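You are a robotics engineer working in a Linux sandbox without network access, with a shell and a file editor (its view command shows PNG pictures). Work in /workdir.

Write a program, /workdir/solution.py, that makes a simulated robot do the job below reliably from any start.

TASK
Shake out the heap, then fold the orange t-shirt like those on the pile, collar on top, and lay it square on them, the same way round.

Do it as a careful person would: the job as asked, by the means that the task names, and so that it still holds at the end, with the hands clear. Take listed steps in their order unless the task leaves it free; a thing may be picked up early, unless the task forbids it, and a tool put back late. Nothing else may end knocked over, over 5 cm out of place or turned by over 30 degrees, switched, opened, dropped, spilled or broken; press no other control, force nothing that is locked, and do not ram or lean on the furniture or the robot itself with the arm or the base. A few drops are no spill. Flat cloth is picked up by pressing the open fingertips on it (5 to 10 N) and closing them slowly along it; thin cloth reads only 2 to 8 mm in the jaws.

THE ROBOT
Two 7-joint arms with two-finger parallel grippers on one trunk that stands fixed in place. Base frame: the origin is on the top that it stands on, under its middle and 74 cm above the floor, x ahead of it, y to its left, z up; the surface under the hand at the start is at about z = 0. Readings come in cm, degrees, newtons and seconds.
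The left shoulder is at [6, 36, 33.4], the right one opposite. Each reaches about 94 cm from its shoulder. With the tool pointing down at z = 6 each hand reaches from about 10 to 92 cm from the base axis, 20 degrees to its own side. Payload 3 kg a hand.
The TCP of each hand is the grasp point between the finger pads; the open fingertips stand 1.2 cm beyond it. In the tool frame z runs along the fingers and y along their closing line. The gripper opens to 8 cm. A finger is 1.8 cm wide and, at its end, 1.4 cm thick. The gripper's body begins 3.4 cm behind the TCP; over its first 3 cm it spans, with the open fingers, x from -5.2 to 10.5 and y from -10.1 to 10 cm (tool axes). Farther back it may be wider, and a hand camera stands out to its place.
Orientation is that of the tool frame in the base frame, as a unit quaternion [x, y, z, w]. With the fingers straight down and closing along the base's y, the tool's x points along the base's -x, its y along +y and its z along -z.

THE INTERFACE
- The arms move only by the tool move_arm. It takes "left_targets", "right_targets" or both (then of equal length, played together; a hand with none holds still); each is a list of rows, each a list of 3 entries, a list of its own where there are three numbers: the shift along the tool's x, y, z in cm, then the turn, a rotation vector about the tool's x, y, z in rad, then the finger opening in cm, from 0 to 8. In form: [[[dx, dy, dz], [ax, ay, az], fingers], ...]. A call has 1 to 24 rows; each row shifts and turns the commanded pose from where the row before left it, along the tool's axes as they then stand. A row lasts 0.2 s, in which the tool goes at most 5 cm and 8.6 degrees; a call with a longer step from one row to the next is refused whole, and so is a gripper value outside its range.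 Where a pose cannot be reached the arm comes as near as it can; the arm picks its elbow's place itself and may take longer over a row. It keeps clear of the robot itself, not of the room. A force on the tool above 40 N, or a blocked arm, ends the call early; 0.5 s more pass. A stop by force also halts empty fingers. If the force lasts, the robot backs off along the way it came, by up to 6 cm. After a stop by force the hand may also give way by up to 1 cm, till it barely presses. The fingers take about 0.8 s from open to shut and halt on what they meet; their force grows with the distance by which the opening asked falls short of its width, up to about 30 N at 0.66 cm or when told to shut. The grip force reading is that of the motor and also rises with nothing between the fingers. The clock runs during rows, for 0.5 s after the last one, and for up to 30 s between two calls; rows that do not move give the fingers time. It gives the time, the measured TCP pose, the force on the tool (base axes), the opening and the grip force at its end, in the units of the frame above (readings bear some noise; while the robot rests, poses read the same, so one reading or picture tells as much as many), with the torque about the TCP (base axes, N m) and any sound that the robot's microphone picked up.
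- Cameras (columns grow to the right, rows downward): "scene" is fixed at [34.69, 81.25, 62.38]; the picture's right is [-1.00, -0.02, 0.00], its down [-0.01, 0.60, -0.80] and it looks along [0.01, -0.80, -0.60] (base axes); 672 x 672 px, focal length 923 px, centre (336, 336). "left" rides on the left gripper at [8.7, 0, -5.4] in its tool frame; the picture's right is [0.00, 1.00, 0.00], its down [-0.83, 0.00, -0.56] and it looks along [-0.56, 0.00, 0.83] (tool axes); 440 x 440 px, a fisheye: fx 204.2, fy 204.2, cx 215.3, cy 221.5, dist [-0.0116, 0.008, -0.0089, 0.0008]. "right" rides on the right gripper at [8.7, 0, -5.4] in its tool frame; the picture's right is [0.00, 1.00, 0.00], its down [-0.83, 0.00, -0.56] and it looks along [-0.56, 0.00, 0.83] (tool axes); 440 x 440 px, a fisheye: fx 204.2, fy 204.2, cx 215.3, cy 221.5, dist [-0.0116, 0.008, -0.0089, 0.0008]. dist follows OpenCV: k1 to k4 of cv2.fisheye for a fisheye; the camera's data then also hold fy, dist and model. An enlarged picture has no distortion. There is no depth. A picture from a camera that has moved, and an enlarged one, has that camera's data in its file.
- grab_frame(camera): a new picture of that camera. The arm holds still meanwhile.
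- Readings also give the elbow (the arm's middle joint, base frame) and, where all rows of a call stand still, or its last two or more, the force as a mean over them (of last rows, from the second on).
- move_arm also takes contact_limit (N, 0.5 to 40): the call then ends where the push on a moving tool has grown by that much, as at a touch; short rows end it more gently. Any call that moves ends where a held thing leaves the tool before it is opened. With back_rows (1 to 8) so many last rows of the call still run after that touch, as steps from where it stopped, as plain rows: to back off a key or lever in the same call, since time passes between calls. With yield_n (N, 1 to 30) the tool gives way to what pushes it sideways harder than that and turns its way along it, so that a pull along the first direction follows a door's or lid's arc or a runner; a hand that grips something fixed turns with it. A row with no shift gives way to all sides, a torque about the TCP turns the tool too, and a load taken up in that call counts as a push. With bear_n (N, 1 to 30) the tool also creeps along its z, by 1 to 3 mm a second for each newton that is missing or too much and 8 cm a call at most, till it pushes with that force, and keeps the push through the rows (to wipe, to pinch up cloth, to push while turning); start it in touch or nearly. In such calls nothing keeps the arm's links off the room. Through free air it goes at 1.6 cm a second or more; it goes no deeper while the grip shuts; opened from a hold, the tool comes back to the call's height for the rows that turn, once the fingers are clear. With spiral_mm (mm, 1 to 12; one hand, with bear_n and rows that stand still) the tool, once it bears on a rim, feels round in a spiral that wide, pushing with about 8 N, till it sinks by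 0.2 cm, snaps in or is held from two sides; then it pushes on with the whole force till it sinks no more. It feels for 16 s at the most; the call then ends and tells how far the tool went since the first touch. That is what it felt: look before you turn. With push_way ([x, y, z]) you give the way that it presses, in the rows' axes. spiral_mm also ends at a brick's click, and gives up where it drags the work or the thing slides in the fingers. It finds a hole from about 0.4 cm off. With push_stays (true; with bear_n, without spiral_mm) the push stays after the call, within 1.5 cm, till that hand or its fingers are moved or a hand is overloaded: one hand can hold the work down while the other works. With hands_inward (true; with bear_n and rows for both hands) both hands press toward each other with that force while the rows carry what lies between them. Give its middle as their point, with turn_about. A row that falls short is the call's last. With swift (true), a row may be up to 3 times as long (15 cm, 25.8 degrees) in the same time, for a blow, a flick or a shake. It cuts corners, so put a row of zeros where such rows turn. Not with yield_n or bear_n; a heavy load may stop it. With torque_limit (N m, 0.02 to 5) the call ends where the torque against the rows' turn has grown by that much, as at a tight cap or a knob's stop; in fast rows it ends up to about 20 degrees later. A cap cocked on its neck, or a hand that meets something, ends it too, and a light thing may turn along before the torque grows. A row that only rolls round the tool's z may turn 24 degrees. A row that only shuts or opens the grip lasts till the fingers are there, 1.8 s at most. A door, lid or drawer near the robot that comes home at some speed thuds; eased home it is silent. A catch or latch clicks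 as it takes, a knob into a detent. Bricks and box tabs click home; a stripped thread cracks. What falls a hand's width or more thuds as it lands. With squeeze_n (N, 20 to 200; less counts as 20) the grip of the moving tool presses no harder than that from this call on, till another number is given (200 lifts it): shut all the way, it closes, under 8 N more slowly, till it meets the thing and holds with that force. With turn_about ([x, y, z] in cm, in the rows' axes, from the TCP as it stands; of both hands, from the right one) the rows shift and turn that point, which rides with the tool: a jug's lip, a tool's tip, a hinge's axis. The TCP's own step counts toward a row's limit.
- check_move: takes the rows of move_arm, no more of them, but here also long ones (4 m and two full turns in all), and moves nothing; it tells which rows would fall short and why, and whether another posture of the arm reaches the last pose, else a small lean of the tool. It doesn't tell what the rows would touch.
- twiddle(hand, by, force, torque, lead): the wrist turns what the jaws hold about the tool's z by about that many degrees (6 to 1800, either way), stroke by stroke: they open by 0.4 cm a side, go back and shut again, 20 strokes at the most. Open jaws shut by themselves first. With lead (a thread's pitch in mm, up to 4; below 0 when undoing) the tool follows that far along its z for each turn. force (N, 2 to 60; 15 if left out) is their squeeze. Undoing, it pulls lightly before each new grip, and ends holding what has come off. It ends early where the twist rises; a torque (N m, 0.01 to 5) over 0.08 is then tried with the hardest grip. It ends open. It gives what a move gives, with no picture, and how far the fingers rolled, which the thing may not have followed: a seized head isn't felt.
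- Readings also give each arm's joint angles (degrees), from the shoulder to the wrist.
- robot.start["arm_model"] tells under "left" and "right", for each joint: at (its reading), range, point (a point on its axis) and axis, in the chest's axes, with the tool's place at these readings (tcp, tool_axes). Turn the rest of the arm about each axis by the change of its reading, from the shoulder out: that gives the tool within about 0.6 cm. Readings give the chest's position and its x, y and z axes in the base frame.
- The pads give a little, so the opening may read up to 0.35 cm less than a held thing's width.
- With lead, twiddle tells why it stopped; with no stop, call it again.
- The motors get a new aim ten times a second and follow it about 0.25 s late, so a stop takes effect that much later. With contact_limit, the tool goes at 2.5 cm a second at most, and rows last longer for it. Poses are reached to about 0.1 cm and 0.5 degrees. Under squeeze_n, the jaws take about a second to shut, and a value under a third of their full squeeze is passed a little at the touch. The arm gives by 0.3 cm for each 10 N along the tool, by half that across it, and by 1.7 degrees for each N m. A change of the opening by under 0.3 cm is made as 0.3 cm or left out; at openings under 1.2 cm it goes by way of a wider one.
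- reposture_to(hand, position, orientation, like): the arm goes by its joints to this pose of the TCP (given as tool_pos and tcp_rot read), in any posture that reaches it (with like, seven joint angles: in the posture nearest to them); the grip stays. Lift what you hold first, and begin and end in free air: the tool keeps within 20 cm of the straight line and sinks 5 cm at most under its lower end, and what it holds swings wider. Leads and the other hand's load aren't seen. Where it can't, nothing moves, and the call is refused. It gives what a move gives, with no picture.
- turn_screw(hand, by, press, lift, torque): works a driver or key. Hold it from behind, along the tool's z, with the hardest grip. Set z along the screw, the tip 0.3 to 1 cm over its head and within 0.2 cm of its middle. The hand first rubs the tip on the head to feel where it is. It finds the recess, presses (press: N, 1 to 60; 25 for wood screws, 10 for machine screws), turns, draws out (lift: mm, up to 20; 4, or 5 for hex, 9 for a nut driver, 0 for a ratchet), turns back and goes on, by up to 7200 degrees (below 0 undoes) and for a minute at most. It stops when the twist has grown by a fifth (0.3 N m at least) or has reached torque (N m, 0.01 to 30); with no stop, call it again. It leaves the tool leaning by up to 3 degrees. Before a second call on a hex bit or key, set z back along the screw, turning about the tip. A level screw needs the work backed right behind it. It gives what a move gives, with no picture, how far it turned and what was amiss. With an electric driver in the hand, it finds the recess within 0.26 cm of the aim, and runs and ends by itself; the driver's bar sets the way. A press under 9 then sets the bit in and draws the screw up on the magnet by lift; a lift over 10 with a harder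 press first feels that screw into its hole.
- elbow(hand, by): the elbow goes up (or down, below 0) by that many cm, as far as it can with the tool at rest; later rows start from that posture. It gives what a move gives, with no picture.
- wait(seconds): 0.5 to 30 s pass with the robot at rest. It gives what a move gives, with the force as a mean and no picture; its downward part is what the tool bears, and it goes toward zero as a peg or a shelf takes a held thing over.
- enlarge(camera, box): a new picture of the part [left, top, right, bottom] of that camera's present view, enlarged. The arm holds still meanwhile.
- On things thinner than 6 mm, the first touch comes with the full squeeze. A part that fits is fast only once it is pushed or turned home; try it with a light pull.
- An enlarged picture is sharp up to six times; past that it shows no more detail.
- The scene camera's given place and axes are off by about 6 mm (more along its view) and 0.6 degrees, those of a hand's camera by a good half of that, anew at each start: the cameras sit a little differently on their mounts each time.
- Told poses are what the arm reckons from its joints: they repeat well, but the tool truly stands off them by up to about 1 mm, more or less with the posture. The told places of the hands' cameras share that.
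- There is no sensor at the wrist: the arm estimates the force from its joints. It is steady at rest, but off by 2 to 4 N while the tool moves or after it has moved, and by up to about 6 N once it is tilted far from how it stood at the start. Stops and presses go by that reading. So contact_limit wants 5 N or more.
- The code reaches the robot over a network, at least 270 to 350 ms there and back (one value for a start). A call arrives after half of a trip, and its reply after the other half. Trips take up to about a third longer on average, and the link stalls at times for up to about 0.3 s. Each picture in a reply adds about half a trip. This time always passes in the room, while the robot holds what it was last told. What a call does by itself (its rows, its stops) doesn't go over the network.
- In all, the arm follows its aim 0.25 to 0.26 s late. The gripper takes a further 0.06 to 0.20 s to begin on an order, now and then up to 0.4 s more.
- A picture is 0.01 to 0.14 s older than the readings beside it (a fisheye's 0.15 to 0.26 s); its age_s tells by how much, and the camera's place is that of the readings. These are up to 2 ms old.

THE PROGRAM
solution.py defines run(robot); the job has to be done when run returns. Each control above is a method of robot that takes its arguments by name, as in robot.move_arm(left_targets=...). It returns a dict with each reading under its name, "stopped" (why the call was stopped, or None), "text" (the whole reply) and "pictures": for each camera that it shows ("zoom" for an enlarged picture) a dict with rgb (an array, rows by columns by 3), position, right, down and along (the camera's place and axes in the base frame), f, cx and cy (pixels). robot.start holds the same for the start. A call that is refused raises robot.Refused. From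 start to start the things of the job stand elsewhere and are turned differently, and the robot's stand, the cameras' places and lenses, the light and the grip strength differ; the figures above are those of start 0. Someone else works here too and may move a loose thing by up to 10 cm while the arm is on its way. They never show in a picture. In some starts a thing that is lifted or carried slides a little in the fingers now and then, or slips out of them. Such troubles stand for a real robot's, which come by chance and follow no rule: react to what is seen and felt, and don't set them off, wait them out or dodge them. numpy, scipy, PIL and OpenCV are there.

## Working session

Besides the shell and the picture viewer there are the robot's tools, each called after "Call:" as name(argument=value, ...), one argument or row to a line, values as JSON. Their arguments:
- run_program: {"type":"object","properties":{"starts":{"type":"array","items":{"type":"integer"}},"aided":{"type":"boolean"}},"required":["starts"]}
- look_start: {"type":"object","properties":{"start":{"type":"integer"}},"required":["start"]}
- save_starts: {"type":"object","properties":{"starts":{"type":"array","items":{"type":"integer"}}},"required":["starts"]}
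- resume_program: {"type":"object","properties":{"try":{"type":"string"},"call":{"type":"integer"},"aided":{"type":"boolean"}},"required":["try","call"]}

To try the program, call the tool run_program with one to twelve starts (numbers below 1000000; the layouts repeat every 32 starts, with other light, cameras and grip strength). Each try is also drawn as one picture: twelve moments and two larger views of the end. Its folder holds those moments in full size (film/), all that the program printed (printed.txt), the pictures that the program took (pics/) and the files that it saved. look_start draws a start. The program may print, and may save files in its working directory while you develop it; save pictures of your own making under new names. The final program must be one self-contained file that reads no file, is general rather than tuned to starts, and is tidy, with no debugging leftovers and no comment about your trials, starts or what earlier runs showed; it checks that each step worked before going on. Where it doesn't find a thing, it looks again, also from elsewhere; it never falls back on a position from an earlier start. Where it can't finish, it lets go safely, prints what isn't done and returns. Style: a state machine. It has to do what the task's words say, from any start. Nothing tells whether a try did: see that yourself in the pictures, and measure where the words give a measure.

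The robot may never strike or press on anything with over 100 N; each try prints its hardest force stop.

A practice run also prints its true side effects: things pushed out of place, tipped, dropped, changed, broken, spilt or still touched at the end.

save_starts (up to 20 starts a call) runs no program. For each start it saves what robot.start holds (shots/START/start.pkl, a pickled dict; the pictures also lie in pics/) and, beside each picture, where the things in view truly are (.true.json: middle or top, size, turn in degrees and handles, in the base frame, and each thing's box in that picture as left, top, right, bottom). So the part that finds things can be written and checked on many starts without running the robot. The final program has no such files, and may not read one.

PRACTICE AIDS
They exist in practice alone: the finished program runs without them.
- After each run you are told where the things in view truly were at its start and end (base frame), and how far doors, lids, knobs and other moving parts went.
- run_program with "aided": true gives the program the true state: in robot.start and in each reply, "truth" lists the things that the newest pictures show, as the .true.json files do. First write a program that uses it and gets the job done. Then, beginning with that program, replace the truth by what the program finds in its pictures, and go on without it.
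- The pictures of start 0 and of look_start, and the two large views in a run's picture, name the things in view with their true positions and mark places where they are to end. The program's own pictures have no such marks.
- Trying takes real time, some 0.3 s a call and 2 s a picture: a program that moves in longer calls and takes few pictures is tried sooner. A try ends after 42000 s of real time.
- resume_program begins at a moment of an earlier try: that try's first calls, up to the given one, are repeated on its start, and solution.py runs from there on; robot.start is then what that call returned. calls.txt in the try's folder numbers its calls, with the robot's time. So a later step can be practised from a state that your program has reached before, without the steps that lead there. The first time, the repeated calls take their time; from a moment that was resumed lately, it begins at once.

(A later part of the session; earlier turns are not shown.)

```bash
cd /workdir; wc -l src/*.py; cat src/a_base.py
```

```text
   66 src/a_base.py
  308 src/b_vision.py
  302 src/c_motion.py
  571 src/d_task.py
 1247 total
"""Shake out the orange t-shirt, fold it, and lay it on the pile of folded shirts.

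Lengths are in cm, angles in degrees, places in the robot's base frame.
"""
from contextlib import suppress
from dataclasses import dataclass, field, replace
from functools import reduce
from itertools import product, takewhile

import cv2
import numpy as np
from scipy import ndimage, optimize
from scipy.spatial.distance import cdist
from scipy.spatial.transform import Rotation

HANDS = ("left", "right")
SIDE = {"left": 1, "right": -1}
OTHER = {"left": "right", "right": "left"}

# The shirt lying flat: distances from its middle line, and down from the collar's points.
SHIRT_LENGTH = 43.0
SHIRT_HALF_WIDTH = 15.6
CUFF_DOWN, CUFF_ASIDE = 12.5, 23.5
ARMPIT_DOWN = 21.0

PILE_HEIGHT = 4.2
POT_HEIGHT = 10.0
RAILING_HEIGHT = 33.0


class Trouble(Exception):
    """A step did not work out; the shirt has to be looked at again."""


def vec(*values):
    return np.array(values, float)


def unit(v):
    return np.asarray(v, float) / max(np.linalg.norm(v), 1e-9)


def heading(angle):
    return vec(np.cos(np.radians(angle)), np.sin(np.radians(angle)))


def bearing(v):
    return float(np.degrees(np.arctan2(v[1], v[0])))


def left_of(v):
    return vec(-v[1], v[0])


def leftward(v):
    """This direction or its opposite, whichever points to the robot's left."""
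    return v if v[1] >= 0 else -v


def wrapped(angle, period=360.0):
    return (angle + period / 2) % period - period / 2


def at(xy, z):
    return vec(xy[0], xy[1], z)
```

```bash
cd /workdir; cat src/c_motion.py
```

```text
# ---------------------------------------------------------------- moving

UPPER_ARM, FOREARM = 32.7, 39.3
WRIST_BEHIND_TCP = 20.7
WRIST_OFFSET = 8.8
# The gripper, its camera and the wrist as balls in the tool frame: x, y, z, radius.
HAND_BALLS = np.array(
    [(0, y, -6.9, 3.3) for y in (-7, -3.5, 0, 3.5, 7)]
    + [(0, y, z, 1.2) for y in (-9.1, 9.1) for z in (-4.7, -9.2)]
    + [(8.5, 0, -5.6, 2.2), (5, 0, -8, 1.8), (-3.1, 0, -5.6, 2.2), (5, 0, -13.5, 4),
       (0, 0, -14, 5.2), (0, 0, -WRIST_BEHIND_TCP, 5.5), (0, 0, -25, 5)], float)
BALL_RADII = np.r_[HAND_BALLS[:, 3], 6.0]
# The ways the wrist may lean away from upright, in degrees toward x and toward y.
LEANS = np.array([(a, b) for a in range(-55, 56, 5) for b in range(-55, 56, 5) if np.hypot(a, b) <= 56], float)
LEAN_CHANGE_COSTS = (cdist(LEANS, LEANS) / 9) ** 2
IMPOSSIBLE = 1000.0


def tilt(lean):
    return Rotation.from_rotvec(np.asarray(lean) @ [[0, 1, 0], [-1, 0, 0]], degrees=True).as_matrix()


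def upright(yaw):
    """Tool axes for fingers pointing down; at yaw 0 they close along y, the camera toward the robot."""
    c, s = heading(yaw)
    return np.array([[-c, -s, 0], [-s, c, 0], [0, 0, -1]])


def attitude(yaw, lean):
    return tilt(lean) @ upright(yaw)


TILTS = tilt(LEANS)


@dataclass
class Aim:
    """Where a hand is to be. It leans as asked if there is room; exact keeps the fingertips' heights as asked."""
    place: np.ndarray
    yaw: float
    gap: float
    lean: tuple = (0.0, 0.0)
    exact: bool = False

    def to(self, place, **changes):
        return replace(self, place=np.asarray(place, float), **{"exact": False, **changes})

    def part_way(self, goal, share):
        return replace(goal, place=self.place + share * (goal.place - self.place),
                       yaw=self.yaw + share * (goal.yaw - self.yaw),
                       gap=self.gap + share * (goal.gap - self.gap),
                       exact=goal.exact and (self.exact or share == 1))


@dataclass
class Room:
    """What the hands have to keep clear of. Until they are seen, the bounds lie close."""
    shoulders: dict
    wall: float = 48.0
    left: float = 52.0
    right: float = -58.0
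    pile: Box = None
    pots: list = field(default_factory=list)

    def clearance(self, points):
        x, y, z = np.moveaxis(points, -1, 0)
        gaps = [z, self.wall - x, y - self.right, np.maximum(self.left - y, z - RAILING_HEIGHT),
                np.hypot(x, y) - 5.5]
        gaps += [np.hypot(x - s[0], y - s[1]) - 8.0 for s in self.shoulders.values()]
        gaps += [np.maximum(np.hypot(x - p[0], y - p[1]) - 6.5, z - POT_HEIGHT) for p in self.pots]
        if self.pile:
            beyond = np.abs(self.pile.local(points)) - vec(self.pile.length, self.pile.width) / 2
            gaps.append(np.maximum(np.maximum(beyond[..., 0], beyond[..., 1]) - 1.0, z - PILE_HEIGHT))
        return reduce(np.minimum, gaps)

    def hand_balls(self, hand, place, axes):
        """The centres of a hand's balls, with the forearm's end last, for one or many attitudes."""
        balls = place + HAND_BALLS[:, :3] @ np.swapaxes(axes, -1, -2)
        along = axes[..., 2]
        wrist = place - WRIST_BEHIND_TCP * along
        inward = self.shoulders[hand] - wrist
        inward = inward - along * np.sum(inward * along, -1, keepdims=True)
        forearm = wrist + WRIST_OFFSET * inward / (np.linalg.norm(inward, axis=-1, keepdims=True) + 1e-9)
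        return np.concatenate([balls, forearm[..., None, :]], -2)

    def posture(self, hand, forearm_end, fingers):
        """How far the arm is stretched, and how far the wrist is bent down, with the elbow up."""
        line = forearm_end - self.shoulders[hand]
        stretch = np.linalg.norm(line, axis=1)
        run = np.linalg.norm(line[:, :2], axis=1) + 1e-9
        dip = np.arccos(np.clip((FOREARM ** 2 + stretch ** 2 - UPPER_ARM ** 2) / (2 * FOREARM * stretch), -1, 1))
        forearm = np.arctan2(run, -line[:, 2]) - dip
        tool = np.arctan2(np.sum(fingers[:, :2] * line[:, :2], 1) / run, -fingers[:, 2])
        return stretch, np.degrees(forearm - tool)

    def strain(self, hand, aim, other_balls=None):
        """For each lean, how bad it is at this aim: too close to things, or near the arm's limits."""
        axes = TILTS @ upright(aim.yaw)
        balls = self.hand_balls(hand, aim.place, axes)
        room = (self.clearance(balls) - BALL_RADII).min(1)
        if other_balls is not None:
            apart = (cdist(other_balls, balls.reshape(-1, 3)) - BALL_RADII[:, None]).min(0)
            room = np.minimum(room, (apart.reshape(len(LEANS), -1) - BALL_RADII).min(1) - 1.5)
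        stretch, bend = self.posture(hand, balls[:, -1], axes[..., 2])
        out = (aim.place - WRIST_BEHIND_TCP * axes[..., 2] - self.shoulders[hand])[:, :2]
        twist = SIDE[hand] * (aim.yaw - np.degrees(np.arctan2(out[:, 1], out[:, 0])))
        slope = np.degrees(np.abs(np.arcsin(axes[:, 2, 1]) - np.arcsin(attitude(aim.yaw, aim.lean)[2, 1])))

        def over(value, limit, scale):
            return (np.maximum(value - limit, 0) / scale) ** 2

        cost = ((np.linalg.norm(LEANS - aim.lean, axis=1) / 20) ** 2 + over(-room, -1.6, 0.4)
                + over(-stretch, -28, 2.0) + over(stretch, 66.5, 0.8)
                + over(-np.linalg.norm(out, axis=1), -24, 2.5) + over(-bend, -40, 10.0)
                + over(np.abs(twist + 45), 140, 6.0) + aim.exact * over(slope, 0, 3.0))
        return cost + IMPOSSIBLE * ((room < 0.3) | (stretch < 22.5) | (stretch > 70.3) | (np.abs(twist + 45) > 162))

    def effort(self, steps):
        """How hard these steps would be, the hands leaning as suits them best."""
        totals = []
        for step in steps:
            balls, costs = {}, {}
            for hand in list(step) * len(step):
                cost = self.strain(hand, step[hand], balls.get(OTHER[hand]))
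                costs[hand] = cost.min()
                balls[hand] = self.hand_balls(hand, step[hand].place, attitude(step[hand].yaw, LEANS[cost.argmin()]))
            totals.append(sum(costs.values()))
            if totals[-1] >= IMPOSSIBLE:
                break
        return max(totals) + 0.3 * np.mean(totals)


def smoothest_leans(costs, first_lean):
    """The run of leans with the least cost and change, and the worst cost on the way."""
    total = costs[0] + (np.linalg.norm(LEANS - first_lean, axis=1) / 9) ** 2
    came_from = []
    for cost in costs[1:]:
        options = LEAN_CHANGE_COSTS + total
        came_from.append(options.argmin(1))
        total = options[np.arange(len(LEANS)), came_from[-1]] + cost
    chosen = [total.argmin()]
    for back in reversed(came_from):
        chosen.insert(0, back[chosen[0]])
    return LEANS[chosen], max(cost[k] for cost, k in zip(costs, chosen))


class Arms:
    """Moves both hands along steps given in the base frame, and takes their pictures."""

    def __init__(self, robot):
        self.robot = robot
        self.readings = start = robot.start
        chest, chest_axes = np.array(start["chest position"]), np.array(start["chest axes"])
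        self.room = Room({h: chest + np.array(start["arm_model"][h]["point"][1]) @ chest_axes for h in HANDS})
        self.aims = {h: Aim(self.place(h), 0.0, 8.0) for h in HANDS}
        self.adopt_readings()
        self.mounts = {h: self.in_tool_frame(h, start["pictures"][h]) for h in HANDS}

    def place(self, hand):
        return np.array(self.readings[f"{hand}_tool_pos"])

    def axes(self, hand):
        return Rotation.from_quat(self.readings[f"{hand}_tcp_rot"]).as_matrix()

    def gap(self, hand):
        return self.readings[f"{hand}_finger_gap"]

    def lean(self, hand):
        up = -self.axes(hand)[:, 2]
        return unit(up[:2]) * np.degrees(np.arccos(np.clip(up[2], -1, 1)))

    def adopt_readings(self):
        """Takes the measured poses as the present aims."""
        for hand, aim in self.aims.items():
            turn = attitude(aim.yaw, self.lean(hand)).T @ self.axes(hand)
            self.aims[hand] = aim.to(self.place(hand), yaw=aim.yaw - bearing(turn[:, 0]))

    def in_tool_frame(self, hand, picture):
        mount = {key: value for key, value in picture.items() if key != "rgb"}
        mount["position"] = self.axes(hand).T @ (picture["position"] - self.place(hand))
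        mount.update({key: self.axes(hand).T @ picture[key] for key in ("right", "down", "along")})
        return mount

    def camera(self, hand):
        camera = dict(self.mounts[hand])
        camera.update({key: self.axes(hand) @ camera[key] for key in ("position", "right", "down", "along")})
        camera["position"] = camera["position"] + self.place(hand)
        return camera

    def picture(self, hand, places=None):
        """The hand camera's whole picture, or an enlargement that holds these places."""
        if places is not None:
            u, v = project(self.camera(hand), places)
            half = max(np.ptp(u), np.ptp(v)) / 2 + 4
            column, row = (u.min() + u.max()) / 2, (v.min() + v.max()) / 2
            box = np.round([column - half, row - half, column + half, row + half]).astype(int)
            if box.min() >= 0 and box.max() <= 440 and half < 150:
                return self.robot.enlarge(camera=hand, box=box.tolist())["pictures"]["zoom"]
        return self.robot.grab_frame(camera=hand)["pictures"][hand]

    def track(self, steps, speed):
        """Cuts the steps into rows. A step may give a number of rows under "rows"."""
        last, rows = dict(self.aims), []
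        for step in steps:
            goal = {hand: step.get(hand, last[hand]) for hand in HANDS}
            need = max(max(np.linalg.norm(goal[h].place - last[h].place) / speed,
                           abs(goal[h].yaw - last[h].yaw) / 12) for h in HANDS)
            count = max(step.get("rows", 1), int(np.ceil(need - 1e-6)))
            rows += [{h: last[h].part_way(goal[h], (k + 1) / count) for h in HANDS} for k in range(count)]
            last = goal
        return rows

    def plan(self, rows, hands):
        """Tool axes for each row of the moving hands, so that they keep clear of the room and each other."""
        axes = {h: [self.axes(h)] * len(rows) for h in HANDS if h not in hands}
        worst = {}
        for hand in hands + hands[:len(hands) - 1]:
            other = OTHER[hand]
            costs = [self.room.strain(hand, row[hand], self.room.hand_balls(other, row[other].place, axes[other][k])
                                      if other in axes else None) for k, row in enumerate(rows)]
            # A hand that starts in a tight spot must still be able to leave it.
            for k, cost in enumerate(costs):
                if cost.min() < IMPOSSIBLE or np.linalg.norm(rows[k][hand].place - self.place(hand)) > 6:
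                    break
                cost -= IMPOSSIBLE
            leans, worst[hand] = smoothest_leans(costs, self.lean(hand))
            axes[hand] = [attitude(row[hand].yaw, lean) for row, lean in zip(rows, leans)]
        if max(worst.values()) >= IMPOSSIBLE:
            raise Trouble(f"the {max(worst, key=worst.get)} hand has no room for its next move")
        return axes

    def move(self, steps, speed=4.6, keep_lean=False, **options):
        """Goes through the steps, each a dict of hand to Aim; speed is in cm a row."""
        hands = [hand for hand in HANDS if any(hand in step for step in steps)]
        rows = self.track(steps, speed)
        axes = {h: [self.axes(h)] * len(rows) for h in hands} if keep_lean else self.plan(rows, hands)
        poses = {h: [(self.place(h), self.axes(h), None)] for h in hands}
        for k, row in enumerate(rows):
            turns = {h: Rotation.from_matrix(poses[h][-1][1].T @ axes[h][k]).as_rotvec() for h in hands}
            parts = max(1, int(np.ceil(max(np.linalg.norm(turn) for turn in turns.values()) / np.radians(8.4))))
            for hand in hands:
                place, start_axes, _ = poses[hand][-1]
                poses[hand] += [(place + share * (row[hand].place - place),
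                                 start_axes @ Rotation.from_rotvec(share * turns[hand]).as_matrix(), row[hand].gap)
                                for share in np.arange(1, parts + 1) / parts]
        self.aims.update({hand: rows[-1][hand] for hand in hands})
        self.send(poses, options)
        short = max(np.linalg.norm(self.place(h) - self.aims[h].place) for h in hands)
        if "bear_n" in options or short > 1.5:
            self.adopt_readings()
        if short > 2.5 and "bear_n" not in options:
            raise Trouble("a hand did not get to its place")

    def send(self, poses, options):
        count = len(next(iter(poses.values()))) - 1
        for part in np.array_split(np.arange(count), -(-count // 24)):
            targets = {f"{hand}_targets": [
                [(run[k][1].T @ (run[k + 1][0] - run[k][0])).tolist(),
                 Rotation.from_matrix(run[k][1].T @ run[k + 1][1]).as_rotvec().tolist(), float(run[k + 1][2])]
                for k in part] for hand, run in poses.items()}
            try:
                self.readings = self.robot.move_arm(**targets, **options)
                reason = self.readings["stopped"]
            except self.robot.Refused as refusal:
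                reason = str(refusal)
            if reason:
                self.adopt_readings()
                raise Trouble(reason)

    def raise_elbows(self):
        """Brings an arm that has wandered into a twisted posture back, its elbow up."""
        for hand in HANDS:
            shoulder = self.room.shoulders[hand]
            axis = unit(self.room.hand_balls(hand, self.place(hand), self.axes(hand))[-1] - shoulder)
            elbow = np.array(self.readings[f"{hand}_elbow"]) - shoulder
            spoke = elbow - axis * (elbow @ axis)
            sunk = np.linalg.norm(spoke) * np.sqrt(1 - axis[2] ** 2) - spoke[2]
            joints = np.array(self.readings[f"{hand}_joint angles"])
            try:
                if abs(joints[2]) > 60 and abs(joints[1]) < 30 and self.place(hand)[2] > 30:
                    joints[[0, 2, 4]] = -SIDE[hand] * bearing(axis), 0, 0
                    self.readings = self.robot.reposture_to(hand=hand, position=self.place(hand).tolist(),
                                                            orientation=self.readings[f"{hand}_tcp_rot"],
                                                            like=joints.tolist())
                elif sunk > 2.5:
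                    self.readings = self.robot.elbow(hand=hand, by=float(sunk))
            except self.robot.Refused:
                pass

    def pinch(self, grips, drift=None, force=8.0):
        """Comes down open on the cloth, presses, and closes along it. Gives the thickness in each pair of jaws.

        drift shifts a hand while it closes, so that one finger moves less than the other.
        """
        self.move([{h: grip.to(grip.place + [0, 0, 4.5]) for h, grip in grips.items()},
                   {h: replace(grip, exact=True) for h, grip in grips.items()}])
        pressed = {h: self.aims[h] for h in grips}
        shut = {h: aim.to(aim.place + at(drift[h] if drift else 0.3 * heading(aim.yaw), 0), gap=0.0)
                for h, aim in pressed.items()}
        self.move([{**pressed, "rows": 6}, {**shut, "rows": 6}], keep_lean=True, bear_n=force)
        return {hand: self.gap(hand) for hand in grips}
```

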